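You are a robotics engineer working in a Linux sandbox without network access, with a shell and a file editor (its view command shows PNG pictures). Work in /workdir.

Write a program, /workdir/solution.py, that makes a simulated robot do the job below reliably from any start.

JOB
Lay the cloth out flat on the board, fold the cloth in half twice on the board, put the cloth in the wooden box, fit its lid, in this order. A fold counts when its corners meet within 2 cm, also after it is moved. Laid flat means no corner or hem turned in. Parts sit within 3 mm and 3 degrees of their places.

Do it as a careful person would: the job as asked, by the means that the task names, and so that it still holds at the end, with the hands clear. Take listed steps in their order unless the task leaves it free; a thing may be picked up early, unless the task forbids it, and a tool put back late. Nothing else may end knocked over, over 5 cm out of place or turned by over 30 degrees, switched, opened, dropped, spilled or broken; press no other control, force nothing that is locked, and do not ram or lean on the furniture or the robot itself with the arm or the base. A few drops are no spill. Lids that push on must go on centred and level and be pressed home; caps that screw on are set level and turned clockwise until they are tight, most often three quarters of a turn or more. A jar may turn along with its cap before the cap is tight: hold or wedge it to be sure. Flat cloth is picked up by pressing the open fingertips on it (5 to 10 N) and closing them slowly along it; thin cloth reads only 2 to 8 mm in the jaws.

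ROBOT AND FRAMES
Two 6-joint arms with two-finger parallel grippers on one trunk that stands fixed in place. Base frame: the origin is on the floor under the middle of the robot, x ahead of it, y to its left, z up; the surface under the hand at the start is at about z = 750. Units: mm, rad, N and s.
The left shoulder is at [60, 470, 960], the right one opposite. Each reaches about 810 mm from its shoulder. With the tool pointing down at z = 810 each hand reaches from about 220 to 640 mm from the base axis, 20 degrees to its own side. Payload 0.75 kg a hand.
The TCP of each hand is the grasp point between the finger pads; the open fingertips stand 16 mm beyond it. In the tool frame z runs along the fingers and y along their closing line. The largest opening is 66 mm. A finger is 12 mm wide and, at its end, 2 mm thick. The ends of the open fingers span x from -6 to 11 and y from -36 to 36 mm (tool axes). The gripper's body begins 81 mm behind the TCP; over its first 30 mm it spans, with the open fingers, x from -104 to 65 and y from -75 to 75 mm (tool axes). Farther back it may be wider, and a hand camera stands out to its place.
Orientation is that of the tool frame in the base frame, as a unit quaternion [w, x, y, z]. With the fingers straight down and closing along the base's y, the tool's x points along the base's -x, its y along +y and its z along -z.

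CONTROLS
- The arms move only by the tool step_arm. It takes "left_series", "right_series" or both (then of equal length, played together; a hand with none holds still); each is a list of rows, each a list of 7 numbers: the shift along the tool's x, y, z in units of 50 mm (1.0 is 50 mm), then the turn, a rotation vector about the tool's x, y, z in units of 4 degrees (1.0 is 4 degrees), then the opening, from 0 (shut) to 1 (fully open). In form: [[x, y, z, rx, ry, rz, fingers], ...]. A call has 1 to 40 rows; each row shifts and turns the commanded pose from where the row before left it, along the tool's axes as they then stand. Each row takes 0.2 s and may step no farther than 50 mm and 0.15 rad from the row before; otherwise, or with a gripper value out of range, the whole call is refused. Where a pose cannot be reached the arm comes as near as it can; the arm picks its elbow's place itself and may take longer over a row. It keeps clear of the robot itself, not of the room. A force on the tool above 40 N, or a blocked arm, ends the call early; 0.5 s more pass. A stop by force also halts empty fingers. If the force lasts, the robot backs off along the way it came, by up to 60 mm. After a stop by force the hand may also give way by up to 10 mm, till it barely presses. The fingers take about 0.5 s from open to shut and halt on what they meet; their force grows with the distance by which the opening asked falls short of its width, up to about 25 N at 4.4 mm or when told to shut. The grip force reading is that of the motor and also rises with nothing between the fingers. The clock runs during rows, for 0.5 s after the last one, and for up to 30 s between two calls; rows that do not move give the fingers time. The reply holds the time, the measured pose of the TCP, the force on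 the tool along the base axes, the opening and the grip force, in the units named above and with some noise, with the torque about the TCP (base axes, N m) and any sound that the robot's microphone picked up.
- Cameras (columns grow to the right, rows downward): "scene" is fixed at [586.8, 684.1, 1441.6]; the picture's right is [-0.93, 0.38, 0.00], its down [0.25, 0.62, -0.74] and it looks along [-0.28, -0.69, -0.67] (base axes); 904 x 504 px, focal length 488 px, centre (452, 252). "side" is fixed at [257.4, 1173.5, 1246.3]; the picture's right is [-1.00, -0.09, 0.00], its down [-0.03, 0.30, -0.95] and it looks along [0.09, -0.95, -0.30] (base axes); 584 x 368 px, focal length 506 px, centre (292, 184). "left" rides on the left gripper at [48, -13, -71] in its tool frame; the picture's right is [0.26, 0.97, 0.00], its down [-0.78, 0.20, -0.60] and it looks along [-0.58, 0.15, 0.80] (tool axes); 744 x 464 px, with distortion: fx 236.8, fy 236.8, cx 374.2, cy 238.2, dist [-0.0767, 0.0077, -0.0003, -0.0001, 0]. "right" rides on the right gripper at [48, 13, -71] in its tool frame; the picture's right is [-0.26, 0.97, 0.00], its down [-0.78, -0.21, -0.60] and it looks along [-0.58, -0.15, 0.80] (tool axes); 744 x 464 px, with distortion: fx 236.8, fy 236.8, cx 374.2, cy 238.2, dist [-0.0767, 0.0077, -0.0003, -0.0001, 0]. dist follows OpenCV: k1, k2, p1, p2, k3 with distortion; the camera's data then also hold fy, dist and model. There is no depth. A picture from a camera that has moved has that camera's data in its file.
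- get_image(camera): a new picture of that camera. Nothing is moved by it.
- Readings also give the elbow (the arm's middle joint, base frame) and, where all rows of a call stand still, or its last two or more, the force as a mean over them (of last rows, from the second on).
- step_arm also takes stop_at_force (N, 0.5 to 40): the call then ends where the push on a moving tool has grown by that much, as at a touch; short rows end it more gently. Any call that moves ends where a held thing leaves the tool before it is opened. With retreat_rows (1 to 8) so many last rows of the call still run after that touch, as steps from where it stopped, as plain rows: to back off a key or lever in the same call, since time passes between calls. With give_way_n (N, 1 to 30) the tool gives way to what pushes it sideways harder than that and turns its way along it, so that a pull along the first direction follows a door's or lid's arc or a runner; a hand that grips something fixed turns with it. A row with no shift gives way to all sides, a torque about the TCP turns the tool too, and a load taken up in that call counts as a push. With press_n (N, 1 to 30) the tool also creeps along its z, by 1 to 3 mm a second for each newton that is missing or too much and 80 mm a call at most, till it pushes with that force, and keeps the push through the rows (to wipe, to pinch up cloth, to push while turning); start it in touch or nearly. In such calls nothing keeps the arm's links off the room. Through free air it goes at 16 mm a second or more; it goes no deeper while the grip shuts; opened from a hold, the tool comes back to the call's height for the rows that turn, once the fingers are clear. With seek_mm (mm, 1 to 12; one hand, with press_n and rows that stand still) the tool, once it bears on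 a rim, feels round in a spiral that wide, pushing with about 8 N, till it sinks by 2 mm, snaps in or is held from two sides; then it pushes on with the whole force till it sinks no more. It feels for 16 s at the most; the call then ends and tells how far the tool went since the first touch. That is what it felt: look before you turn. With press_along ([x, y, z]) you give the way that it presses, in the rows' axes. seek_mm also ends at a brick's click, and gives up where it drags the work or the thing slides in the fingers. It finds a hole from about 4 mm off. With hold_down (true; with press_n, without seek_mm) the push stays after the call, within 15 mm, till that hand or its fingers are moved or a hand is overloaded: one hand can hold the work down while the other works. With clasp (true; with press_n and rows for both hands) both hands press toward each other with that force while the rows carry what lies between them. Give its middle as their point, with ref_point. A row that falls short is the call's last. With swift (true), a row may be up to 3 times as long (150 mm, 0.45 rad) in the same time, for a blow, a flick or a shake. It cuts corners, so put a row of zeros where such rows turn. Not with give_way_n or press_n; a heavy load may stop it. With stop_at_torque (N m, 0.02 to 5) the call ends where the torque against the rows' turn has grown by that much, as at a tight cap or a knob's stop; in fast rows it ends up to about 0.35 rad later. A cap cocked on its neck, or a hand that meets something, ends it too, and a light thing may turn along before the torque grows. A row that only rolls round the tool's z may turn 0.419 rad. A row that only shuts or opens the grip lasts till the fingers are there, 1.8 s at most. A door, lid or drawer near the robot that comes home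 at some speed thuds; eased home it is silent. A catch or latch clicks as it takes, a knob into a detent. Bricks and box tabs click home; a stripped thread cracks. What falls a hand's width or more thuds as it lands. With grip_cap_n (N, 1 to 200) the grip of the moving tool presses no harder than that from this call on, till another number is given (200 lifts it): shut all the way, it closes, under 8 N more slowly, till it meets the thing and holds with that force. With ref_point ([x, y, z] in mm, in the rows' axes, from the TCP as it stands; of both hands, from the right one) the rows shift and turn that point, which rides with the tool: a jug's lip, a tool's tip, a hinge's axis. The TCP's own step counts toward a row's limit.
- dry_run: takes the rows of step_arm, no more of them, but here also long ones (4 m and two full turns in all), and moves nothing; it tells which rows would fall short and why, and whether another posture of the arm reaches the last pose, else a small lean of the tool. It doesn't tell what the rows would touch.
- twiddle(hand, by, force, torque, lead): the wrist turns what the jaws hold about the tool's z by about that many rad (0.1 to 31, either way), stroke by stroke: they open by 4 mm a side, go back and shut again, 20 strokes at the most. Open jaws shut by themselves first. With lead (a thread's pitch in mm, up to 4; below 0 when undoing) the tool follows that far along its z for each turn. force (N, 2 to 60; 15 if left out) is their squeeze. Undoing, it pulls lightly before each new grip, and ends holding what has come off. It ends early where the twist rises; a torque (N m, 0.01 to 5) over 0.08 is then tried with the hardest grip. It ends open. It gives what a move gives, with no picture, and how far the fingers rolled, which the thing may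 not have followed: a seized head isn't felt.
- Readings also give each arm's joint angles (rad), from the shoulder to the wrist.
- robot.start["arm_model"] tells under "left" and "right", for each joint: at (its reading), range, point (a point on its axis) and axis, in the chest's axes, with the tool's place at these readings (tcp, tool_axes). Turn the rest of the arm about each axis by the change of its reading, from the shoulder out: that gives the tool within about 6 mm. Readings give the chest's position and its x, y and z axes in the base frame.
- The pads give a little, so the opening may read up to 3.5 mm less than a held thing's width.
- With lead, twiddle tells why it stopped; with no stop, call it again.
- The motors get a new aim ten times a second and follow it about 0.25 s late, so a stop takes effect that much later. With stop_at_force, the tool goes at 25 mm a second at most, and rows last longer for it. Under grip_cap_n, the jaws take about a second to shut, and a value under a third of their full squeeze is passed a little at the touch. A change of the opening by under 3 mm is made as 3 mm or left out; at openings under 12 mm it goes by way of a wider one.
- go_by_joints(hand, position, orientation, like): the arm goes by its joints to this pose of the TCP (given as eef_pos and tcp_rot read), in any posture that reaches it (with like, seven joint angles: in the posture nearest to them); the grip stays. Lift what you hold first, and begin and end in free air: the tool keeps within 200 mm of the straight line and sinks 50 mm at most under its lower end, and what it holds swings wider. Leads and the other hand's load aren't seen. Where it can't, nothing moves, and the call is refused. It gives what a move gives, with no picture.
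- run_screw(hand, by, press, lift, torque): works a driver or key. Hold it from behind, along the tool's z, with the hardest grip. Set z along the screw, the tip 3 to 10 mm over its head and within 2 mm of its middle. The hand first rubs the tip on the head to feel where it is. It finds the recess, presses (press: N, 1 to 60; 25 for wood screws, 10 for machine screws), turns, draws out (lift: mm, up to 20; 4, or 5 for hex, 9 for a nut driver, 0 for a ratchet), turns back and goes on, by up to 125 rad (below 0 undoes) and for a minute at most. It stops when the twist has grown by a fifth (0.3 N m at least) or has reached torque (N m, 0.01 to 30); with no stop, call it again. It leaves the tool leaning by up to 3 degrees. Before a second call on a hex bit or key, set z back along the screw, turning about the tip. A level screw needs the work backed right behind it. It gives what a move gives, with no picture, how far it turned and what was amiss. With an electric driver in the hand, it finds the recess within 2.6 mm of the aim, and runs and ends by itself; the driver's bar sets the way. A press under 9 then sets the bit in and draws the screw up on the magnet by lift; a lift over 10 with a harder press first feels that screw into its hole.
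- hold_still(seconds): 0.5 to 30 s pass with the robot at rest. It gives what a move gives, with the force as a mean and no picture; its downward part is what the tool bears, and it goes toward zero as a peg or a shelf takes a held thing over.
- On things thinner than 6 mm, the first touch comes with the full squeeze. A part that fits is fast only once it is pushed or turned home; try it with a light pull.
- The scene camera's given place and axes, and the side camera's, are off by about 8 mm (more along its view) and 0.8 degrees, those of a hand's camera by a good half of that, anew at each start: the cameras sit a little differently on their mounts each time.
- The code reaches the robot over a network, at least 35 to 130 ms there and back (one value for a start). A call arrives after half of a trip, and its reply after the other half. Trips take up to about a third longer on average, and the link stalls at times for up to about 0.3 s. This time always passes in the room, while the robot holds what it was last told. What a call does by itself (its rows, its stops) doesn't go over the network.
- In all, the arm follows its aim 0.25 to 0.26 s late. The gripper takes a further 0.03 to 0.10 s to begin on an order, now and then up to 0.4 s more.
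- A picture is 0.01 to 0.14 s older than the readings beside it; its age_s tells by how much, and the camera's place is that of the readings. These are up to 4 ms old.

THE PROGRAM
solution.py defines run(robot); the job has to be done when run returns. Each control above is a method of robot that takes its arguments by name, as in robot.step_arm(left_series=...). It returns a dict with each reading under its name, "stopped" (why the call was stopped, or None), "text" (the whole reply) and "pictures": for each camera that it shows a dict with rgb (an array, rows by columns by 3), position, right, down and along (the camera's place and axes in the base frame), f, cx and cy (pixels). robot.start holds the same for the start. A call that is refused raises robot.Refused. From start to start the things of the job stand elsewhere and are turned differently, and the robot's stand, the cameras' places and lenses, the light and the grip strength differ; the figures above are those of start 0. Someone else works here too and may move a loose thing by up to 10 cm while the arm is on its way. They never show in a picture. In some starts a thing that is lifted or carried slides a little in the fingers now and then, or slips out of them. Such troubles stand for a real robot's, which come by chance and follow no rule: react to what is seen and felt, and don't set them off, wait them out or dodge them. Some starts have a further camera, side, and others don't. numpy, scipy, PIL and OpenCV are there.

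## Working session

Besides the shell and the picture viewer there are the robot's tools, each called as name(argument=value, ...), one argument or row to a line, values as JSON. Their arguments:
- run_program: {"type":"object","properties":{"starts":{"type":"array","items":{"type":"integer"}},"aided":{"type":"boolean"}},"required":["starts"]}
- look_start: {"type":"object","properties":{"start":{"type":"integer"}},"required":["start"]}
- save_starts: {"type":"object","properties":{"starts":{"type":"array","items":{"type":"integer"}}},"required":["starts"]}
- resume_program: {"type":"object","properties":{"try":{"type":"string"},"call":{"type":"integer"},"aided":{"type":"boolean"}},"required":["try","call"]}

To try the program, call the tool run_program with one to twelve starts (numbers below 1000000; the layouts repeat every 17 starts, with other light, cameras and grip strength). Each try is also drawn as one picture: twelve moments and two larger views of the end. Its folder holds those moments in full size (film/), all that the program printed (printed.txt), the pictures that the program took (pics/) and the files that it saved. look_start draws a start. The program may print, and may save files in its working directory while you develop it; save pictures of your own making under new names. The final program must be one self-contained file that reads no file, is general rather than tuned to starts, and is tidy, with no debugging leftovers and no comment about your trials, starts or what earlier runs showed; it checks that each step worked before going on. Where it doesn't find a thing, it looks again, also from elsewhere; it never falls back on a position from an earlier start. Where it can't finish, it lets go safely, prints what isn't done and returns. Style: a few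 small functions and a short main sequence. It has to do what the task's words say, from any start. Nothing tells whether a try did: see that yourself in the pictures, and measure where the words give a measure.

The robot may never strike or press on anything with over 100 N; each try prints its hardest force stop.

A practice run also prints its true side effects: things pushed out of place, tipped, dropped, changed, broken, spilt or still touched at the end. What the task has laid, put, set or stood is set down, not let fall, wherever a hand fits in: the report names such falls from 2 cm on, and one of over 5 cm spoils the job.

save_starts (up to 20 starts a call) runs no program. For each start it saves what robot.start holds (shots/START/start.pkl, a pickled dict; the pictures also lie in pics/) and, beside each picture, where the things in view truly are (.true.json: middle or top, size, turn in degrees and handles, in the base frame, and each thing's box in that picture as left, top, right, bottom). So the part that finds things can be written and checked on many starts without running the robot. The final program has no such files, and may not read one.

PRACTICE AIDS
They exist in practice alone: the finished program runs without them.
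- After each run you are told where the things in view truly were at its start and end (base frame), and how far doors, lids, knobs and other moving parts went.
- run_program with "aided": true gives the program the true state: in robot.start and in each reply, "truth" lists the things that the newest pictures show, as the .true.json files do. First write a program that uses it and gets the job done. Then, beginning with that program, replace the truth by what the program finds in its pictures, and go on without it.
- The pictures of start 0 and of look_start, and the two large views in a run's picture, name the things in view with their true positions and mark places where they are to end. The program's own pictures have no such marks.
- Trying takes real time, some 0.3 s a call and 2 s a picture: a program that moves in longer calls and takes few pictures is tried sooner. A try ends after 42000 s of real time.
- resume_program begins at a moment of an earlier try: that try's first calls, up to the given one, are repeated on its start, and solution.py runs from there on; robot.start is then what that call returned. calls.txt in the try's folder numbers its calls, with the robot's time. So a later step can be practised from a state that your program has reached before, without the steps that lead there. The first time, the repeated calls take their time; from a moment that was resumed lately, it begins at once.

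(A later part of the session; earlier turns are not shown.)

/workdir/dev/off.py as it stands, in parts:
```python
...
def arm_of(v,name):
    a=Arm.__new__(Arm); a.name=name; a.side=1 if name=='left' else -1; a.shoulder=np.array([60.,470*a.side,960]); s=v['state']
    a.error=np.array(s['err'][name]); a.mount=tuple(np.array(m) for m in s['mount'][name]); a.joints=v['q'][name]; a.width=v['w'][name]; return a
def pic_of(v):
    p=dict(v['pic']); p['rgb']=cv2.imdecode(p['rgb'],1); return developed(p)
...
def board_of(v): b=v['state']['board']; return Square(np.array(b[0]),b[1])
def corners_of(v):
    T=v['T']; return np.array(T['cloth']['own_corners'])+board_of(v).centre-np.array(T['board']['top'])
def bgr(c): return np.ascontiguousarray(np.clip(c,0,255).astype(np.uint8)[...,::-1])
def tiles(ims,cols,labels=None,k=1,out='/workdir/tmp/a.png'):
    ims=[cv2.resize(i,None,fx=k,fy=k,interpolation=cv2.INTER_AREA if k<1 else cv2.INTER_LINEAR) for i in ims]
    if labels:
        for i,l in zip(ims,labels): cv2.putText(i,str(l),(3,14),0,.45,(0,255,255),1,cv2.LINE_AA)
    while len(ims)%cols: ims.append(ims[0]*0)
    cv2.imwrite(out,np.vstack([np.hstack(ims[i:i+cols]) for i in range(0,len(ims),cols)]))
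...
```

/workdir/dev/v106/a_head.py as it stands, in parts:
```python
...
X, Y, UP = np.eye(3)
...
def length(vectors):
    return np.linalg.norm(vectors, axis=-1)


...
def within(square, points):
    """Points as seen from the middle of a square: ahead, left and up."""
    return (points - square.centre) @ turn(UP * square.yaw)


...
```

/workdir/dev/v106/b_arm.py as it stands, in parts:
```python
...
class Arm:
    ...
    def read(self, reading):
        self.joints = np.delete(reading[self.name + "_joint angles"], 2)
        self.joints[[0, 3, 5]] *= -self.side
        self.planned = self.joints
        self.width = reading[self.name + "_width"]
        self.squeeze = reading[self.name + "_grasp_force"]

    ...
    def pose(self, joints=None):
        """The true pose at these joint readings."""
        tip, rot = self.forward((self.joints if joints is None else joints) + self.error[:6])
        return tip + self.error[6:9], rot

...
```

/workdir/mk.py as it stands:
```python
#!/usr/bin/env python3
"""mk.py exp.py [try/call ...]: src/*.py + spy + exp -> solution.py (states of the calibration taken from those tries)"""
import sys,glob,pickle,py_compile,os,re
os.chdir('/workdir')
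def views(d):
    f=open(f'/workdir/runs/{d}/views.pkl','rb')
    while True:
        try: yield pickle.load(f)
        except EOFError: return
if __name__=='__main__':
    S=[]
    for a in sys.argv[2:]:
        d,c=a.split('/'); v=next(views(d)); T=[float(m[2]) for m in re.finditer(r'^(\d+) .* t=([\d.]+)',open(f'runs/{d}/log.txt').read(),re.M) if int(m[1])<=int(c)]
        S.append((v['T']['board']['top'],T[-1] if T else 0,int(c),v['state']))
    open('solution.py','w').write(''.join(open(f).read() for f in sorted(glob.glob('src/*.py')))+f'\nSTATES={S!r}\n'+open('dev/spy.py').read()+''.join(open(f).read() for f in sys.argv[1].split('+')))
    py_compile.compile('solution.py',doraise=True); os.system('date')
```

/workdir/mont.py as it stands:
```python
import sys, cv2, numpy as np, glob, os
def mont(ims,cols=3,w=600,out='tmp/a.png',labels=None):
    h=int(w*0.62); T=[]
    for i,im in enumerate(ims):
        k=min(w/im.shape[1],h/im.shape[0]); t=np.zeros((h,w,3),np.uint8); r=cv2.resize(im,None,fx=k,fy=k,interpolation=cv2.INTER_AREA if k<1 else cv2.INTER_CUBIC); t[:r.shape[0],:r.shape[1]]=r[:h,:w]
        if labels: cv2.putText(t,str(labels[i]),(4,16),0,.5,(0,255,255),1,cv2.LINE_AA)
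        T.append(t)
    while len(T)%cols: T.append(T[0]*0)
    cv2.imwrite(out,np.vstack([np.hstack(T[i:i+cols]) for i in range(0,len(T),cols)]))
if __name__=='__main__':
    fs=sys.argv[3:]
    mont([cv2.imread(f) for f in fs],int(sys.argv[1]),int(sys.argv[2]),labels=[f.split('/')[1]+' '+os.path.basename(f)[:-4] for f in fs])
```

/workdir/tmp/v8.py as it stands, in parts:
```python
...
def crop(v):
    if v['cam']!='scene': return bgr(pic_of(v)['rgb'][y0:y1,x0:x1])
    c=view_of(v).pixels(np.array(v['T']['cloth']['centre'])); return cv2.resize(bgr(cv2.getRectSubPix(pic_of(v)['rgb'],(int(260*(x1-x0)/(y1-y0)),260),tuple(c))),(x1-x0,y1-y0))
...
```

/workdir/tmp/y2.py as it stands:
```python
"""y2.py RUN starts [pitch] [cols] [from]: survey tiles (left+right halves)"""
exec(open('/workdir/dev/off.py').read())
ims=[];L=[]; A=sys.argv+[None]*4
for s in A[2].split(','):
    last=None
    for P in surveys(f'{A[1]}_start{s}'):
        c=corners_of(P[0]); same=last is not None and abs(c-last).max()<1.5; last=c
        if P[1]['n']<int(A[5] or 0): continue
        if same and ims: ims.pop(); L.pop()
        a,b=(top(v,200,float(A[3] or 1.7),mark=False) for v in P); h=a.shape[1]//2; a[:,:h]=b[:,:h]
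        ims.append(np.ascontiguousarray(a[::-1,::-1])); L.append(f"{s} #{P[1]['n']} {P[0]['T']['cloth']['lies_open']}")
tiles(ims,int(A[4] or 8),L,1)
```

run_program(
  starts=[0,1,2,3,5,7,8,10,11,12,14,15],
  aided=true,
)

```text
start 0: the program ran to its end; ended at 702 s after 313 calls; force stops 0; side effects: none; picture: runs/107_start0/film.png
truly, at the start (base frame, mm): cloth middle [456.0, 279.0, 765.0], its own corners [[426.0, 346.0, 745.0], [372.0, 281.0, 751.0], [552.0, 269.0, 745.0], [464.0, 349.0, 746.0]], 23% lying open; board top [398.0, -69.0, 750.0], turned -91.0 degrees; cloth box top [301.0, -417.0, 750.0], turned -91.0 degrees; wooden lid middle [562.0, -417.0, 766.0], turned -73.0 degrees; wooden box middle [301.0, -417.0, 767.0], turned -91.0 degrees
truly, at the end (base frame, mm): cloth middle [460.0, 79.0, 757.0], its own corners [[539.0, -133.0, 759.0], [557.0, 162.0, 768.0], [299.0, 198.0, 745.0], [554.0, 154.0, 762.0]], 43% lying open; board top [398.0, -69.0, 750.0], turned -91.0 degrees; cloth box top [301.0, -417.0, 750.0], turned -91.0 degrees; wooden lid middle [562.0, -417.0, 766.0], turned -73.0 degrees; wooden box middle [301.0, -417.0, 767.0], turned -91.0 degrees

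start 1: the program ran to its end; ended at 850 s after 454 calls; force stops 0; side effects: paste cloth is still touched; picture: runs/107_start1/film.png
truly, at the start (base frame, mm): cloth middle [465.0, 190.0, 755.0], its own corners [[426.0, 253.0, 739.0], [370.0, 185.0, 748.0], [577.0, 173.0, 739.0], [466.0, 266.0, 740.0]], 26% lying open; board top [434.0, -149.0, 744.0], turned -91.0 degrees; cloth box top [337.0, -497.0, 744.0], turned -91.0 degrees; wooden lid middle [604.0, -496.0, 760.0], turned 99.0 degrees; wooden box middle [337.0, -497.0, 760.0], turned -91.0 degrees
truly, at the end (base frame, mm): cloth middle [362.0, -22.0, 749.0], its own corners [[428.0, 60.0, 747.0], [434.0, 44.0, 745.0], [437.0, 42.0, 746.0], [428.0, 62.0, 745.0]], 27% lying open; board top [434.0, -149.0, 744.0], turned -91.0 degrees; cloth box top [337.0, -497.0, 744.0], turned -91.0 degrees; wooden lid middle [604.0, -496.0, 760.0], turned 99.0 degrees; myrrh jar middle [803.0, 99.0, 776.0], turned -111.0 degrees; clove jar middle [806.0, 193.0, 793.0], turned -96.0 degrees; juniper jar middle [816.0, -3.0, 785.0], turned -103.0 degrees

start 2: the program ran to its end; ended at 668 s after 294 calls; force stops 0; side effects: none; picture: runs/107_start2/film.png
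truly, at the start (base frame, mm): cloth middle [427.0, 351.0, 755.0], its own corners [[405.0, 417.0, 734.0], [342.0, 364.0, 741.0], [535.0, 308.0, 734.0], [442.0, 409.0, 734.0]], 22% lying open; board top [421.0, -32.0, 739.0], turned -91.0 degrees; cloth box top [324.0, -381.0, 739.0], turned -91.0 degrees; wooden lid middle [600.0, -383.0, 755.0], turned -117.0 degrees; wooden box middle [324.0, -381.0, 755.0], turned -91.0 degrees
truly, at the end (base frame, mm): cloth middle [368.0, 53.0, 748.0], its own corners [[474.0, 51.0, 747.0], [280.0, 127.0, 763.0], [233.0, -74.0, 750.0], [526.0, -48.0, 741.0]], 59% lying open; board top [421.0, -32.0, 739.0], turned -91.0 degrees; cloth box top [324.0, -381.0, 739.0], turned -91.0 degrees; wooden lid middle [600.0, -383.0, 755.0], turned -117.0 degrees; wooden box middle [324.0, -381.0, 755.0], turned -91.0 degrees

start 3: the program ran to its end; ended at 476 s after 251 calls; force stops 0; side effects: paste cloth is still touched; picture: runs/107_start3/film.png
truly, at the start (base frame, mm): cloth middle [487.0, 199.0, 766.0], its own corners [[453.0, 255.0, 745.0], [396.0, 208.0, 755.0], [607.0, 171.0, 745.0], [484.0, 267.0, 747.0]], 25% lying open; board top [454.0, -141.0, 750.0], turned -91.0 degrees; cloth box top [360.0, -490.0, 750.0], turned -91.0 degrees; wooden lid middle [607.0, -522.0, 766.0], turned 91.0 degrees; wooden box middle [360.0, -490.0, 767.0], turned -91.0 degrees
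truly, at the end (base frame, mm): cloth middle [402.0, -35.0, 752.0], its own corners [[269.0, 142.0, 745.0], [571.0, 92.0, 747.0], [533.0, -209.0, 757.0], [289.0, -144.0, 751.0]], 92% lying open; board top [454.0, -141.0, 750.0], turned -91.0 degrees; cloth box top [360.0, -490.0, 750.0], turned -91.0 degrees; wooden lid middle [607.0, -522.0, 766.0], turned 91.0 degrees; wooden box middle [360.0, -490.0, 767.0], turned -91.0 degrees

start 5: the program ran to its end; ended at 836 s after 460 calls; force stops 1, the hardest at 40 N; side effects: cloth box is still touched; paste cloth is still touched; picture: runs/107_start5/film.png
truly, at the start (base frame, mm): cloth middle [425.0, 282.0, 755.0], its own corners [[371.0, 321.0, 740.0], [341.0, 250.0, 742.0], [534.0, 302.0, 740.0], [398.0, 356.0, 741.0]], 24% lying open; board top [431.0, -74.0, 745.0], turned -85.0 degrees; cloth box top [370.0, -430.0, 745.0], turned -85.0 degrees; wooden lid middle [656.0, -426.0, 761.0], turned 100.0 degrees; wooden box middle [370.0, -430.0, 761.0], turned -85.0 degrees
truly, at the end (base frame, mm): cloth middle [418.0, -434.0, 758.0], its own corners [[445.0, -344.0, 766.0], [470.0, -358.0, 782.0], [468.0, -365.0, 786.0], [456.0, -347.0, 780.0]], 22% lying open; board top [431.0, -74.0, 745.0], turned -85.0 degrees; cloth box top [393.0, -426.0, 745.0], turned -87.0 degrees; wooden lid middle [656.0, -426.0, 761.0], turned 100.0 degrees; wooden box middle [393.0, -426.0, 761.0], turned -87.0 degrees; orris jar middle [842.0, -383.0, 777.0], turned -97.0 degrees; cassia jar middle [834.0, -284.0, 794.0], turned -104.0 degrees; sage jar middle [807.0, -199.0, 786.0], turned -83.0 degrees; vetiver jar middle [850.0, -478.0, 786.0], turned -106.0 degrees

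start 7: the program ran to its end; ended at 519 s after 287 calls; force stops 2, the hardest at 40 N; side effects: paste cloth is still touched; picture: runs/107_start7/film.png
truly, at the start (base frame, mm): cloth middle [321.0, 296.0, 769.0], its own corners [[306.0, 359.0, 750.0], [242.0, 328.0, 757.0], [417.0, 240.0, 752.0], [363.0, 367.0, 752.0]], 25% lying open; board top [369.0, -66.0, 756.0], turned -90.0 degrees; cloth box top [282.0, -415.0, 755.0], turned -90.0 degrees; wooden lid middle [532.0, -469.0, 771.0], turned 93.0 degrees; wooden box middle [282.0, -415.0, 772.0], turned -90.0 degrees
truly, at the end (base frame, mm): cloth middle [412.0, 72.0, 758.0], its own corners [[266.0, 145.0, 771.0], [571.0, 131.0, 759.0], [575.0, 130.0, 756.0], [266.0, 153.0, 765.0]], 50% lying open; board top [369.0, -66.0, 756.0], turned -90.0 degrees; cloth box top [282.0, -415.0, 755.0], turned -90.0 degrees; wooden lid middle [532.0, -469.0, 771.0], turned 93.0 degrees; juniper jar middle [749.0, 86.0, 796.0], turned -102.0 degrees; myrrh jar middle [735.0, 188.0, 787.0], turned -110.0 degrees; benzoin jar middle [756.0, 1.0, 804.0], turned -73.0 degrees

start 8: the program ran to its end; ended at 910 s after 492 calls; force stops 0; side effects: paste cloth is still touched; picture: runs/107_start8/film.png
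truly, at the start (base frame, mm): cloth middle [284.0, 316.0, 748.0], its own corners [[249.0, 375.0, 731.0], [190.0, 322.0, 741.0], [388.0, 297.0, 731.0], [300.0, 395.0, 731.0]], 23% lying open; board top [380.0, -14.0, 736.0], turned -86.0 degrees; cloth box top [314.0, -369.0, 736.0], turned -86.0 degrees; wooden lid middle [559.0, -381.0, 752.0], turned 7.0 degrees; wooden box middle [314.0, -369.0, 753.0], turned -86.0 degrees
truly, at the end (base frame, mm): cloth middle [376.0, 133.0, 741.0], its own corners [[447.0, 212.0, 738.0], [438.0, 202.0, 739.0], [438.0, 206.0, 737.0], [436.0, 203.0, 754.0]], 26% lying open; board top [380.0, -14.0, 736.0], turned -86.0 degrees; cloth box top [314.0, -369.0, 736.0], turned -86.0 degrees; wooden lid middle [559.0, -381.0, 752.0], turned 7.0 degrees; myrrh jar middle [727.0, 265.0, 768.0], turned -106.0 degrees; clove jar middle [720.0, 360.0, 785.0], turned -91.0 degrees; juniper jar middle [748.0, 165.0, 777.0], turned -98.0 degrees; sandal jar middle [733.0, 447.0, 777.0], turned -85.0 degrees; benzoin jar middle [761.0, 81.0, 785.0], turned -69.0 degrees; laurel jar middle [754.0, -19.0, 768.0], turned -86.0 degrees

start 10: the program ran to its end; ended at 726 s after 413 calls; force stops 0; side effects: paste cloth is still touched; picture: runs/107_start10/film.png
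truly, at the start (base frame, mm): cloth middle [356.0, 313.0, 757.0], its own corners [[331.0, 371.0, 740.0], [261.0, 323.0, 743.0], [468.0, 276.0, 736.0], [366.0, 385.0, 741.0]], 25% lying open; board top [402.0, -34.0, 741.0], turned -83.0 degrees; cloth box top [355.0, -392.0, 741.0], turned -83.0 degrees; wooden lid middle [625.0, -348.0, 757.0], turned -75.0 degrees; wooden box middle [355.0, -392.0, 758.0], turned -83.0 degrees
truly, at the end (base frame, mm): cloth middle [367.0, 109.0, 746.0], its own corners [[430.0, 192.0, 750.0], [335.0, 73.0, 744.0], [437.0, 186.0, 748.0], [435.0, 188.0, 739.0]], 26% lying open; board top [402.0, -34.0, 741.0], turned -83.0 degrees; cloth box top [355.0, -392.0, 741.0], turned -83.0 degrees; wooden lid middle [625.0, -348.0, 757.0], turned -75.0 degrees; myrrh jar middle [733.0, 264.0, 773.0], turned -103.0 degrees; clove jar middle [722.0, 358.0, 790.0], turned -88.0 degrees; juniper jar middle [760.0, 165.0, 782.0], turned -95.0 degrees; sandal jar middle [729.0, 445.0, 782.0], turned -82.0 degrees; benzoin jar middle [777.0, 81.0, 790.0], turned -66.0 degrees; laurel jar middle [776.0, -18.0, 773.0], turned -83.0 degrees

start 11: the program ran to its end; ended at 656 s after 257 calls; force stops 0; side effects: none; picture: runs/107_start11/film.png
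truly, at the start (base frame, mm): cloth middle [427.0, 307.0, 763.0], its own corners [[422.0, 394.0, 749.0], [361.0, 345.0, 761.0], [510.0, 234.0, 749.0], [477.0, 372.0, 751.0]], 25% lying open; board top [431.0, -74.0, 754.0], turned -92.0 degrees; cloth box top [329.0, -421.0, 754.0], turned -92.0 degrees; wooden lid middle [579.0, -428.0, 770.0], turned -96.0 degrees; wooden box middle [329.0, -421.0, 770.0], turned -92.0 degrees; sage jar middle [790.0, -243.0, 795.0], turned -90.0 degrees; cassia jar middle [806.0, -330.0, 803.0], turned -111.0 degrees; orris jar middle [802.0, -429.0, 786.0], turned -104.0 degrees
truly, at the end (base frame, mm): cloth middle [323.0, -19.0, 761.0], its own corners [[388.0, 28.0, 761.0], [306.0, -165.0, 764.0], [467.0, -106.0, 761.0], [345.0, 73.0, 755.0]], 44% lying open; board top [431.0, -74.0, 754.0], turned -92.0 degrees; cloth box top [329.0, -421.0, 754.0], turned -92.0 degrees; wooden lid middle [579.0, -428.0, 770.0], turned -96.0 degrees; wooden box middle [329.0, -421.0, 770.0], turned -92.0 degrees

start 12: the program ran to its end; ended at 982 s after 530 calls; force stops 0; side effects: none; picture: runs/107_start12/film.png
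truly, at the start (base frame, mm): cloth middle [323.0, 285.0, 763.0], its own corners [[262.0, 338.0, 743.0], [244.0, 256.0, 755.0], [429.0, 312.0, 743.0], [314.0, 359.0, 743.0]], 22% lying open; board top [395.0, -81.0, 748.0], turned -85.0 degrees; cloth box top [337.0, -438.0, 748.0], turned -85.0 degrees; wooden lid middle [592.0, -428.0, 764.0], turned 179.0 degrees; wooden box middle [337.0, -438.0, 765.0], turned -85.0 degrees
truly, at the end (base frame, mm): cloth middle [360.0, -447.0, 760.0], its own corners [[406.0, -362.0, 760.0], [403.0, -365.0, 763.0], [393.0, -352.0, 756.0], [379.0, -362.0, 774.0]], 23% lying open; board top [395.0, -81.0, 748.0], turned -85.0 degrees; cloth box top [336.0, -437.0, 748.0], turned -85.0 degrees; wooden lid middle [336.0, -436.0, 802.0], turned -175.0 degrees; wooden box middle [336.0, -437.0, 765.0], turned -85.0 degrees

start 14: the program ran to its end; ended at 356 s after 184 calls; force stops 0; side effects: none; picture: runs/107_start14/film.png
truly, at the start (base frame, mm): cloth middle [447.0, 299.0, 765.0], its own corners [[394.0, 377.0, 748.0], [351.0, 290.0, 754.0], [552.0, 300.0, 748.0], [452.0, 386.0, 749.0]], 26% lying open; board top [450.0, -93.0, 754.0], turned -93.0 degrees; cloth box top [342.0, -438.0, 754.0], turned -93.0 degrees; wooden lid middle [626.0, -522.0, 770.0], turned -92.0 degrees; wooden box middle [342.0, -438.0, 770.0], turned -93.0 degrees
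truly, at the end (base frame, mm): cloth middle [430.0, -35.0, 758.0], its own corners [[556.0, -206.0, 758.0], [588.0, 109.0, 754.0], [275.0, 114.0, 760.0], [357.0, -187.0, 755.0]], 85% lying open; board top [450.0, -93.0, 754.0], turned -93.0 degrees; cloth box top [342.0, -438.0, 754.0], turned -93.0 degrees; wooden lid middle [626.0, -522.0, 770.0], turned -92.0 degrees; wooden box middle [342.0, -438.0, 770.0], turned -93.0 degrees; laurel jar middle [820.0, -142.0, 786.0], turned -93.0 degrees; sage jar middle [806.0, -267.0, 795.0], turned -90.0 degrees

start 15: the program ran to its end; ended at 858 s after 465 calls; force stops 0; side effects: paste cloth is still touched; picture: runs/107_start15/film.png
truly, at the start (base frame, mm): cloth middle [402.0, 184.0, 750.0], its own corners [[368.0, 258.0, 733.0], [312.0, 191.0, 742.0], [514.0, 163.0, 733.0], [408.0, 263.0, 734.0]], 25% lying open; board top [374.0, -134.0, 738.0], turned -94.0 degrees; cloth box top [258.0, -473.0, 738.0], turned -94.0 degrees; wooden lid middle [501.0, -542.0, 754.0], turned -176.0 degrees; wooden box middle [258.0, -473.0, 755.0], turned -94.0 degrees
truly, at the end (base frame, mm): cloth middle [423.0, -109.0, 755.0], its own corners [[374.0, -105.0, 787.0], [374.0, -95.0, 788.0], [435.0, -135.0, 787.0], [374.0, -124.0, 779.0]], 17% lying open; board top [374.0, -134.0, 738.0], turned -94.0 degrees; cloth box top [258.0, -473.0, 738.0], turned -94.0 degrees; wooden lid middle [501.0, -542.0, 754.0], turned -176.0 degrees; wooden box middle [258.0, -473.0, 755.0], turned -94.0 degrees; laurel jar middle [743.0, -190.0, 770.0], turned -94.0 degrees; benzoin jar middle [764.0, -93.0, 787.0], turned -77.0 degrees; juniper jar middle [762.0, -7.0, 779.0], turned -106.0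 degrees; sage jar middle [726.0, -315.0, 779.0], turned -92.0 degrees; myrrh jar middle [755.0, 95.0, 770.0], turned -114.0 degrees
```

```bash
cd /workdir; sed -i "s/'TROUBLE','top',/'TROUBLE','top','mid','before','in [','down',/" pz; sed -i "s/o.append(str(round(100\*float(s.split()\[1\]))))/v=str(round(100*float(s.split()[1]))); o+=[v]*(o[-1:]!=[v])/" pz; ./pz 107 | sed 's/!the_fingers_did_not_catch_the_cloth/!nc/g; s/!going_on_from_the_pose_as_read:_it_found/!go/g; s/| Traceback most recent call last: //; s/!<run_path>.Trouble:_the_cloth_could_not_//' | cut -c1-700
```

```text
0: 20 SH 23 SH 32 ST 41 ST 40 ST 40 ST 32 SH 36 ST 45 ST 45 ST 39 !a_hand_fell_short 39 !a_hand_lost_its_hold 20 SH 29 ST 40 ST 40 ST !SystemError t=702
1: 24 SH 41 !a_hand_lost_its_hold 26 ST 69 ST 83 cr 75 PU 92 cl 82 PU 96 SL 94 SL 94 PU 98 SL 97 G1.8 L-40 L-3 L-5 L-6 L-4 G1.8 | held 23 -1 [4 -6] [[22 -6 -5 | held 32 -17 [-4 6] [[26 -5 -23 | lower [-3 7] | lower [-4 -0] 
   #280 chk [5 -1 3 -3] 0.5 OFF [7 7] TU 49 
   #302 chk [-2 5 -3 -5] 0.49 OFF [6 8] L14 L7 L-1 G1.8 L12 L-3 L-2 G3 | held 26 -12 [-0 -7] [[22 -2 -16] [9 -6 -9 | lower [3 5] 
   #388 chk [12 1 -3 -5] 0.25 OFF [3 8 10 12 18 21] L-2 G2.6 L1 G2.7 L9 L4 L-2 G2.6 L-13 L-1 G2.6 !the_left_hand_missed_its_corner  t=849
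2: 19 SH 40 ST 48 ST 70 ST 60 ST 69 !nc 69 SH 30 ST 43 ST 69 HE 74 HE 72 ST 72 ST 59 SH 38 ST 49 ST !SystemError t=667
3: 20 SH 41 ST 55 !the_way_is_out_of_the_right_hand's_reach 54 ST 89 PU 90 PU 93 SL 97 cl 81 PU 97 SL 98 SL 100 SL 98 G1.9 L-39 L-6 L-12 L68 L68 G0 !the_left_hand_does_not_see_its_corner  t=475
5: 23 SH 38 ST 54 ST 88 cr 81 PU 95 cl 87 PU 97 PU 99 SL 98 SL 97 G13.4 G1.8 !go L-6 L-6 L-6 L-6 L-2 G1.9 | held 24 -2 [5 1] [[24 -5 -3 | held 29 -38 [-6 1] [[18 -1 -44 | lower [0 9] | lower [-9 -6] 
   #256 chk [3 -3 1 -2] 0.49 OFF [1 4] TU 48 
   #278 chk [-3 2 -1 -3] 0.49 OFF [2 3] L7 L1 G1.8 L8 L1 G0 L6 L2 !go G1.8 L-8 L-4 L0 G2.7 | held 16 -6 [2 -4] [[14 -5 -9] [9 -5 -10 | lower [2 1] 
   #387 chk [1 -1 -0 -1] 0.25 OFF [3 3 7 8 8 11] L-2 G2.6 L4 L0 G2.7 L6 L1 G4 G4.5 !stopped_in_row_1_(right_hand):_the_force  t=835
7: 13 SH 28 ST 54 ST 92 TU 100 SL 96 cr 88 PU 98 SL 100 SL 95 PU 96 G1.8 !go L-2 G1.8 | held 18 -7 [5 3] [[11 -4 -10 | held 32 -14 [-5 3] [[26 1 -16 | lower [-12 9] | lower [-5 -2] 
   #198 chk [1 -1 3 2] 0.51 OFF [7 9] TU 50 
   #220 chk [3 1 -1 -5] 0.49 OFF [5 10] L8 L-1 G0 L3 G0 L18 L-3 L-5 L0 G1.8 L-7 L-3 G0 !the_left_hand_missed_its_corner  t=519
8: 21 SH 18 SH 52 !nc 49 ST 66 HE 68 ST 77 HE 87 SL 89 cr 85 PU 95 SL 97 cl 84 PU 96 SL 97 SL 96 PU 97 G1.9 L24 L11 L6 L2 G1.9 | held 29 4 [5 4] [[26 4 -5 | held 30 -35 [-4 -9] [[21 2 -41 | lower [-1 -2] | lower [-11 -5] 
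   #338 chk [1 0 3 -2] 0.5 OFF [4 10] TU 49 
   #360 chk [-5 4 -3 -3] 0.49 OFF [3 11] L27 L-2 G2.6 | held 30 -10 [3 -3] [[25 -5 -15] [23 2 -16 | lower [-1 -1] 
   #423 chk [2 -3 -0 1] 0.25 OFF [3 8 8 16 16 17] L13 L0 G2.4 L3 L2 G1.9 L8 L0 G3.1 L-12 L-2 G2.6 !the_left_hand_missed_its_corner  t=910
10: 22 SH 28 ST 61 HE 93 TU 92 SL 93 SL 96 cr 88 PU 98 SL 98 PU 99 SL 97 G1.8 !go L26 L10 L4 L4 L2 G1.6 | held 28 0 [4 6] [[26 -2 -3 | held 32 -34 [-5 -4] [[26 7 -36 | lower [-3 3] | lower [-5 -5] 
   #243 chk [-3 -2 4 -2] 0.5 OFF [4 9] TU 50 
   #265 chk [-3 5 -5 -1] 0.5 OFF [5 6] L-2 G2.3 | held 24 -3 [-3 -2] [[18 -3 -8] [13 -4 1 | lower [-0 5] 
   #325 chk [1 4 -4 5] 0.26 OFF [4 9 10] L8 L0 G2.2 L7 L0 G1.9 L6 L-3 L-3 L-2 G2.4 L-15 L3 L3 L5 L-4 G2.9 !the_left_hand_missed_its_corner  t=725
11: 23 SH 33 ST 53 HE 50 !a_hand_lost_its_hold 20 SH 37 ST 44 ST 46 ST 43 ST 41 SH 33 !a_hand_lost_its_hold 21 SH 35 HE !SystemError t=655
12: 18 SH 22 ST 42 ST 69 ST 76 HE 92 cl 83 PU 93 PU 92 PU 95 cl 86 PU 96 PU 96 TU 95 SL 92 cr 86 PU 96 PU 97 SL 96 SL 96 PU 99 G1.9 !go L1 G1.9 | held 24 0 [0 0] [[15 -6 -3 | held 32 -7 [-9 1] [[28 -6 -12 | lower [-0 10] | lower [-5 -4] 
   #345 chk [2 -1 1 -3] 0.5 OFF [5 21] TU 49 
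   #367 chk [-1 3 1 3] 0.5 OFF [3 22] L14 L7 L-2 G2.8 | held 26 -8 [4 -2] [[21 -5 -12] [24 -5 -11 | lower [7 7] 
   #433 chk [7 0 -6 1] 0.25 OFF [4 6 7 10 13 17] L2 G0 L27 L-6 L1 G4.3 G4.7 | in box 0.23 108 [158 147 158 141] OFF [3 15 17 25 25 27] | lid at [0.1 0.7 0.4] 40.7 | lid at [0.3 -0.2 0] 40.4 t=977
14: 24 SH 39 ST 69 ST 88 cr 88 PU 99 cl 84 PU 98 SL 99 SL 99 G0 G0 G0 !the_right_hand_missed_its_corner  t=355
15: 22 SH 20 SH 20 SH 36 ST 60 HE 95 SL 93 cr 81 PU 95 PU 96 SL 96 PU 96 SL 94 PU 96 G1.9 L-16 L-16 L-10 L-8 L-2 G1.9 | held 27 1 [9 -9] [[30 -2 -6 | held 26 -19 [-9 2] [[21 -10 -20 | lower [4 0] | lower [-7 2] 
   #263 chk [-1 -9 -0 -1] 0.49 OFF [4 8] TU 48 
   #285 chk [-4 -1 -3 -6] 0.49 OFF [4 9] L12 L6 L-6 L-4 L1 G1.5 L6 L4 L0 G2.4 | held 30 -6 [-5 -7] [[13 -5 -5] [13 -4 -15 | lower [1 1] 
   #379 chk [1 2 2 -4] 0.25 OFF [3 7 8 9 13 14] L4 L1 G2 L17 L-2 G1.7 L0 G4.2 G3.7 G3.7 G3.7 !the_right_hand_missed_the_corners  t=857
```

```bash
cd /workdir && cat > tmp/e1.py <<'E'
"""e1.py RUN starts where [max] : Edge pictures (last overhang look, at edge, gripped) per attempt"""
exec(open('/workdir/dev/off.py').read())
ims=[];L=[]
for s in sys.argv[2].split(','):
    V=[v for v in mk.views(f'{sys.argv[1]}_start{s}') if sys.argv[3] in v['where'] and 'take/' in v['where']]; k=0
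    for i,v in enumerate(V):
        if 'both' in v['where'] and k<int(sys.argv[4]):
            k+=1
            for u in V[i-1:i+2]:
                im=bgr(pic_of(u)['rgb'][40:340,230:560]); im=np.ascontiguousarray(np.rot90(im,1 if 'pick' in sys.argv[3] else -1)); ims.append(im); L.append(f"{s} #{u['n']} {u['w']['left']}")
            B=board_of(v); c=within(B,corners_of(v))-[0,210,0]; t=within(B,arm_of(v,'left').pose()[0])-[0,210,0]; c2=within(B,corners_of(V[i+1]))-[0,210,0]; m=length(c-t)<90; o=np.argsort(c[m][:,2])
            print(s,v['n'],V[i+1]['w']['left'],(c[m]-t*X)[o].round().astype(int).tolist(),'->',(c2[m]-t*X)[o].round().astype(int).tolist())
tiles(ims,6,L,.72)
E
python3 tmp/e1.py 107 1,5,8,10,12,15 pick_up 1
```

```text
1 402 2.6 [[24, -3, 1], [27, -14, 1], [19, 3, 1], [30, -16, 2]] -> [[23, -12, 28], [27, -14, 1], [17, -8, 28], [30, -16, 5]]
5 401 2.6 [[26, 3, 1], [26, 1, 1], [22, 10, 6], [25, 7, 7]] -> [[27, 3, 1], [27, 0, 5], [17, -6, 27], [18, -9, 26]]
8 440 2.4 [[15, 7, 1], [21, 13, 2], [17, 4, 2], [20, 6, 18]] -> [[12, 6, 7], [17, -7, 24], [13, -12, 18], [-1, -21, 15]]
10 342 2.2 [[25, 6, 0], [19, 10, 5], [27, 5, 5]] -> [[9, -12, 26], [5, -18, 22], [9, -26, 31]]
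12 447 0.0 [[17, -4, 5], [19, -12, 5], [11, 4, 5], [15, 2, 5]] -> [[17, -4, 5], [17, -15, 14], [-4, -21, 24], [1, -19, 23]]
15 396 2.0 [[15, 2, 2], [7, 6, 5], [4, 12, 5], [14, 3, 5]] -> [[15, 2, 3], [-5, -8, 26], [-13, -3, 33], [6, -18, 21]]
```

View /workdir/tmp/a.png

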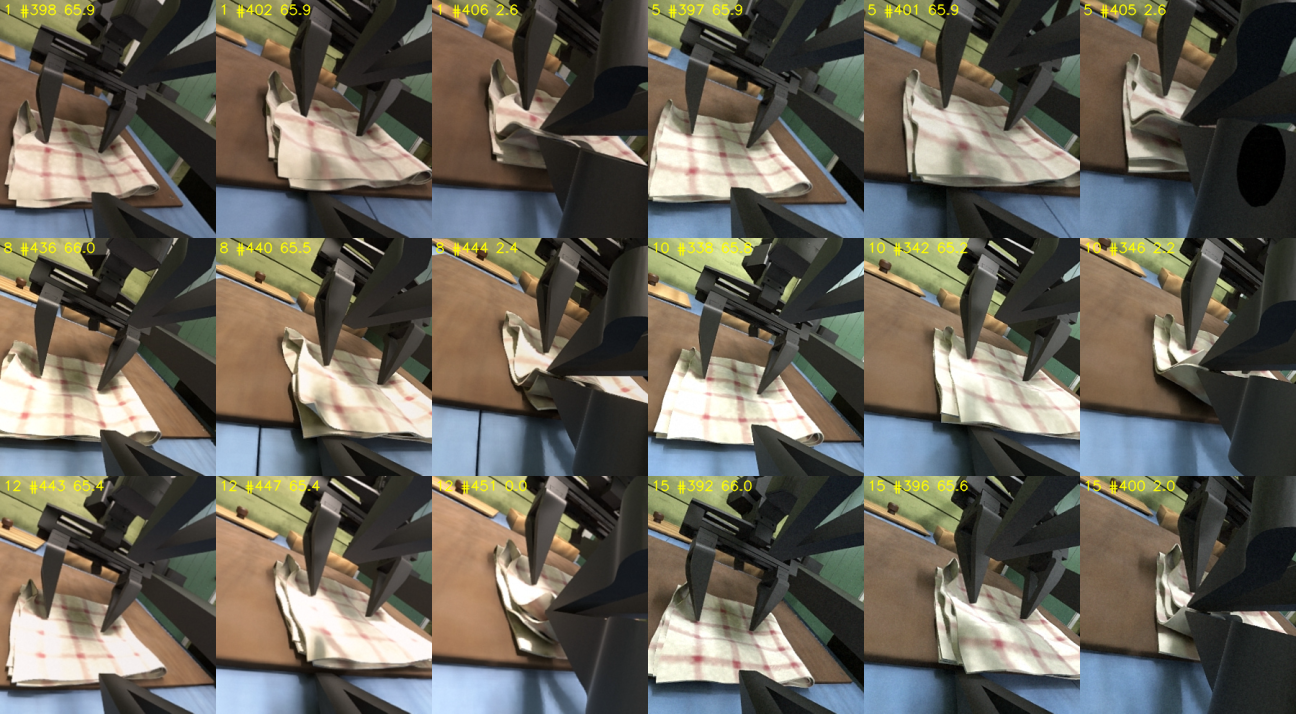

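```bash
cd /workdir
python3 tmp/y2.py 107 0,11,2 2.7 10 60
```

```text
(no output)
```

View /workdir/tmp/a.png

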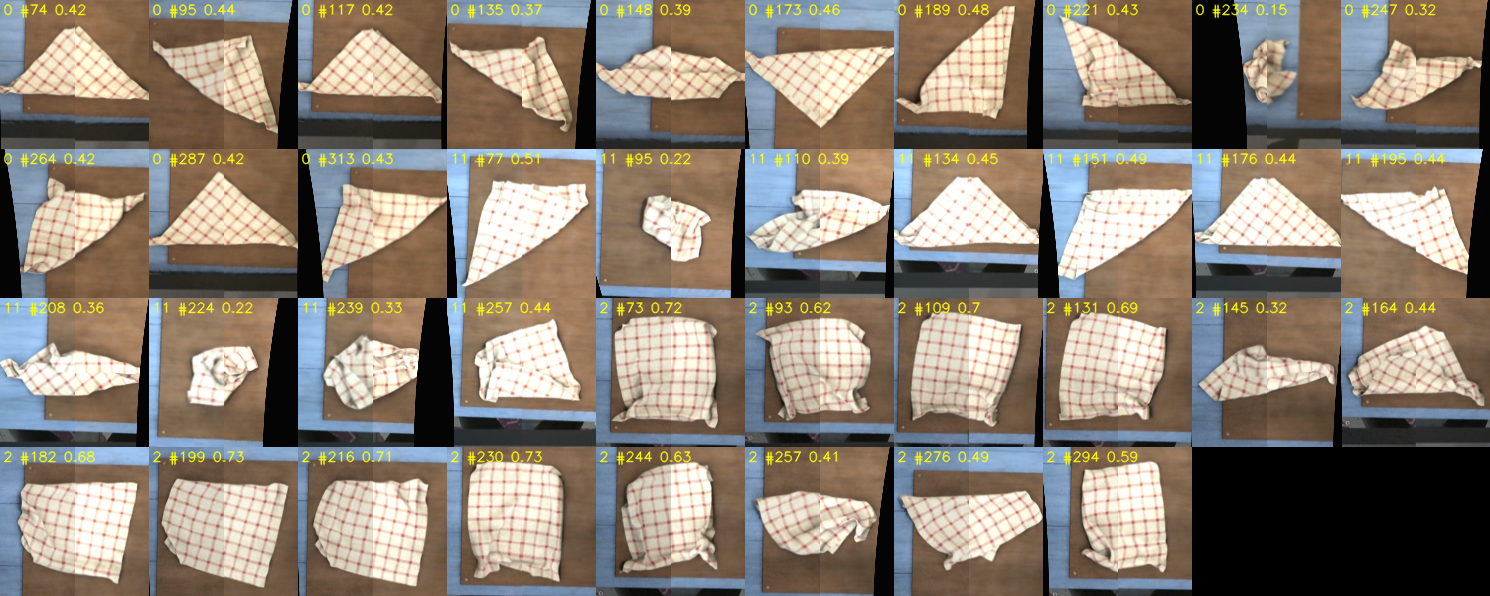

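```bash
cd /workdir && grep -E "pic .*(first_fold)" runs/107_start14/log.txt | awk '{printf "%s%s ",$1,substr($3,1,1)}'; grep -E "gripped|flat\?" runs/107_start14/printed.txt | tail -4 | sed -E 's/real=[0-9]+ //' | cut -c1-190;  grep -E "lack|gripped" runs/107_start3/printed.txt | sed -E 's/real=[0-9]+ //; s/ open.*//' | cut -c1-190; for s in 7 5; do grep -B4 -A2 "the force" runs/107_start$s/log.txt | grep -v -E "TEXT|cloth \[" | cut -c1-170; done; grep -E "fit|gripped" runs/107_start5/printed.txt | tail -4 | sed -E 's/real=[0-9]+ //; s/ open.*//' | cut -c1-220
```

```text
152l 153r 155l 156r 168r 175r 182r #156 t=303.7 flat? 0.99 [315. 312. 311. 315.] [4. 7. 5. 2.] [[572, -195, 757], [591, 120, 754], [283, 136, 754], [262, -169, 754]] open=0.98 top=765.0
#168 t=331.1 gripped 0.0 15.7 [[-10, -53, -26]] [[556, -206, 757], [588, 109, 754], [275, 117, 761], [348, -187, 755]] open=0.86 top=805.0
#175 t=342.0 gripped 0.0 9.0 [[-6, -53, -30]] [[556, -206, 758], [588, 109, 754], [275, 115, 758], [345, -184, 755]] open=0.86 top=805.0
#182 t=352.6 gripped 0.0 5.7 [[-20, -47, -20]] [[556, -206, 757], [588, 109, 754], [275, 114, 760], [357, -187, 755]] open=0.85 top=805.0
#201 t=381.6 gripped 1.9 11.5 [[-14, -17, 13]] [[257, 91, 748], [570, 100, 746], [559, -210, 756], [348, -153, 756]]
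#207 t=393.1 lack -39 [3. 5. 5.] [[259, 114, 745], [571, 96, 746], [548, -214, 756], [297, -133, 751]]
#214 t=409.0 lack -6 [ 2.  7. -1.] [[250, 80, 751], [563, 97, 746], [562, -213, 756], [296, -166, 751]]
#221 t=423.5 lack -12 [3. 8. 3.] [[249, 85, 747], [562, 97, 746], [563, -213, 756], [296, -171, 751]]
#229 t=439.5 lack 68 [-30. -65.  -1.] [[245, 78, 751], [557, 96, 746], [569, -213, 756], [296, -182, 751]]
#237 t=457.7 lack 68 [ -78. -128.    5.] [[269, 142, 745], [571, 92, 747], [533, -209, 757], [292, -142, 751]]
#245 t=468.0 gripped 0.0 10.3 [[-54, 63, -47]] [[269, 142, 745], [571, 92, 747], [533, -209, 757], [292, -142, 751]]
     l [272.5 158.2 773.5] e=[-1.4  3.8 -7.2] F=[-3.4, 5.1, 10.8] w=64.0 g=0.1 lean=-0 tilt=-58.8 face=-0
169  first_fold/take/press t=331.7 
     l [272.5 158.2 773.5] e=[-1.4  3.8 -7.2] F=[-4.9, 3.9, 9.9] w=64.0 g=0.0 lean=-0 tilt=-58.8 face=0
170  first_fold/take/press t=334.3 stopped in row 8 (left hand): the force on the tool passed its limit at 40 N (the readings are from after the stop); the commanded pose
     l [277.7 133.3 773.6] e=[  5.1 -24.9   0.1] F=[-1.9, 3.9, 4.6] w=64.4 g=0.1 lean=-1 tilt=-58.7 face=2
171 pic left first_fold/take/both/look
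--
261  second_fold/take t=486.1 
     l [278.1 165.4 781.5] e=[ 2.3 -1.   0.8] F=[-2.4, 1.8, 4.2] w=65.8 g=0.1 lean=0 tilt=-59.8 face=-1
262  second_fold/take/press t=487.9 
     l [278.8 165.1 777.1] e=[ 3.  -1.3 -3.6] F=[-2.8, 1.6, 3.7] w=65.8 g=0.1 lean=0 tilt=-60.0 face=-1
263  second_fold/take/press t=490.2 stopped in row 8 (left hand): the force on the tool passed its limit at 40 N (the readings are from after the stop); the commanded pos
     l [283.6 133.6 774.8] e=[  4.8 -31.5  -2.3] F=[-2.0, 2.0, 3.6] w=65.8 g=0.2 lean=0 tilt=-60.0 face=1
454 pic right stow/both/look
455 pic scene stow/both/scene
## down [(4.8, array([ 410., -388.,  753.]))]
456  stow t=834.1 stopped in row 1 (right hand): the force on the tool passed its limit at 40 N (the readings are from after the stop); the commanded pose is now the meas
     r [ 410.9 -388.   753.8] e=[-30.4   3.1 -56.3] F=[-1.2, 0.2, 0.7] w=13.6 g=0.0 lean=-0 tilt=-29.4 face=-95
#419 t=770.5 gripped 2.7 10.7 [[11, 4, -17], [22, -25, -7], [22, 2, -3], [12, 3, -17]] [[426, 133, 777], [436, 144, 747], [437, 124, 767], [426, 134, 776]]
#433 t=789.1 gripped 4.0 11.3 [[6, 3, -19], [12, 2, -11], [13, 2, -6], [7, 2, -20]] [[422, 135, 777], [428, 130, 772], [430, 126, 769], [423, 137, 777]]
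#447 t=814.3 gripped 4.5 10.4 [[39, 1, -14], [31, 3, -22], [26, 2, -23], [40, 2, -18]] [[404, 30, 1018], [406, 19, 1016], [405, 15, 1013], [405, 27, 1021]]
#452 t=826.7 fit [-0.1 -0.2  2.4 -0. ] 124 [ 364.  -440.2  779.4] 3.8 [[299, -489, 1019], [313, -485, 1021], [314, -493, 1020], [301, -489, 1023]]
```

```bash
cd /workdir && sed -n 1,3p tmp/v9.py | cut -c1-200; python3 tmp/v9.py 107_start14:168,175,107_start3:201,229,107_start5:454,107_start12:$(grep -E "pic right stow/both" runs/107_start12/log.txt | cut -d' ' -f1) 130 0 620 380 .8 3; grep -A1 -E "^45[0-3] " runs/107_start5/log.txt | cut -c1-200 | grep -v '^--'; grep fit runs/107_start5/printed.txt | sed -E 's/real=[0-9]+ //; s/ \[\[.*//'
```

```text
"""v9.py dir:n,dir:n.. x0 y0 x1 y1 k cols"""
exec(open('/workdir/dev/off.py').read())
x0,y0,x1,y1=map(int,sys.argv[2:6]); ims=[];L=[]
450  stow/carry t=826.7 
     r [ 311.5 -499.4  980.4] e=[ 1.5 -1.2 -0.2] F=[-5.9, 2.2, -3.4] w=4.3 g=9.9 lean=-38 tilt=0.2 face=-44
451 pic right stow/look
452 pic scene stow/scene
## fit [-0.1 -0.2  2.4 -0. ] 124 [ 364.  -440.2  779.4] 3.8
453  stow/carry t=833.0 
     r [ 410.4 -388.2  753.2] e=[ 3.9 -0.9  3.6] F=[-6.3, -0.5, 6.3] w=4.8 g=11.3 lean=-1 tilt=-29.3 face=-96
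#378 t=695.9 fit [-0.1 -0.5 -3.9 -0.4] 240 [ 365.7 -434.3  774.5] 4.0
#384 t=706.4 fit [ 0.1  0.1 -3.2 -0.5] 185 [ 654.5 -429.8  744.8] 9.3
#452 t=826.7 fit [-0.1 -0.2  2.4 -0. ] 124 [ 364.  -440.2  779.4] 3.8
```

View /workdir/tmp/a.png

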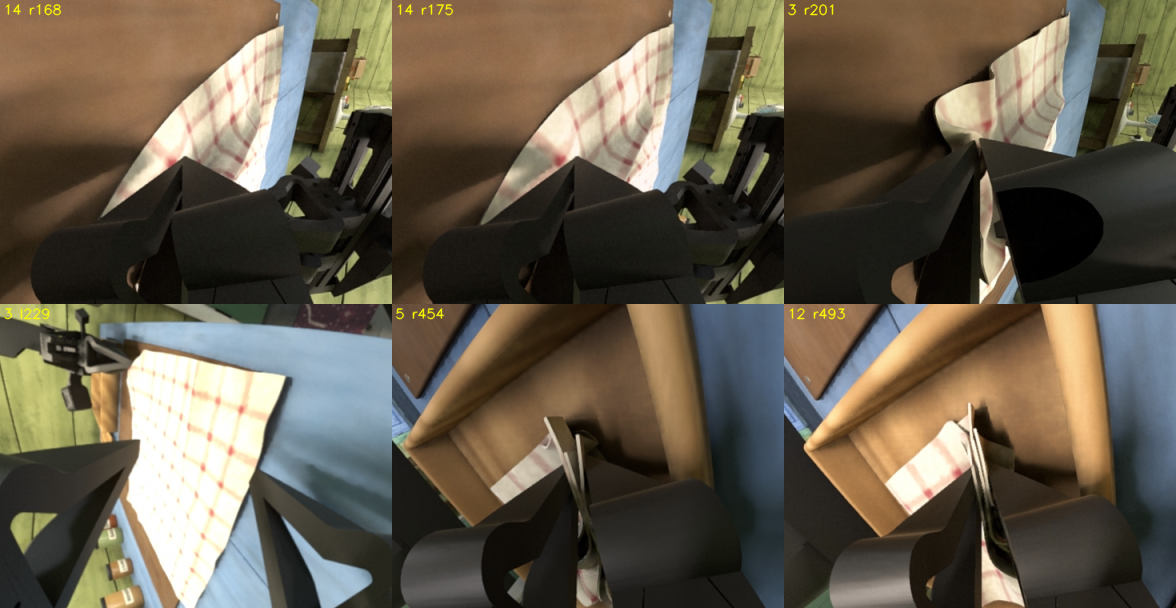

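```bash
cd /workdir; grep -A4 -E "^45[0346] " runs/107_start5/log.txt | grep -E "cloth|TEXT|sound" | cut -c1-330; python3 - <<'E'
exec(open('/workdir/dev/off.py').read())
for s in (1,5,8,10,12,15):
    V=mk.views(f'107_start{s}'); v=V[-1]; T=v['T']; B=board_of(v)
    fit=[l.split('[')[2].split(']')[0] for l in open(f'/workdir/runs/107_start{s}/printed.txt') if ' fit ' in l][:2]
    v0=[u for u in V if 'wooden box' in u['T']][0]['T']
    d=B.centre-T['board']['top']
    print(s,'board err',d,'box err',np.array(fit[0].split(),float)-v0['cloth box']['top']-UP*39-d,'lid err',(np.array(fit[1].split(),float)-v0['wooden lid']['centre']-d)[:2],round(float(fit[1].split()[2])-B.centre[2]-8,1),'err8',[round(u['state']['err'][a][8],1) for a in('left','right') for u in (V[0],v)])
E
python3 -c "
from PIL import Image; im=Image.open('/workdir/runs/107_start5/film.png'); print(im.size); w,h=im.size; im.crop((0,int(h*.6),w,h)).resize((1200,int(h*.4*1200/w))).save('/workdir/tmp/a.png')"
```

```text
     cloth [[299, -488, 1019], [313, -485, 1021], [314, -493, 1020], [301, -489, 1023]] open=0.1 top=1023.0
     cloth [[422, -350, 775], [435, -357, 776], [430, -362, 781], [425, -348, 778]] open=0.2 top=799.0
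     cloth [[426, -348, 772], [442, -358, 780], [441, -364, 785], [431, -349, 780]] open=0.21 top=800.0
(1280, 1000)Traceback (most recent call last):
  File "<stdin>", line 3, in <module>
TypeError: 'generator' object is not subscriptable
```

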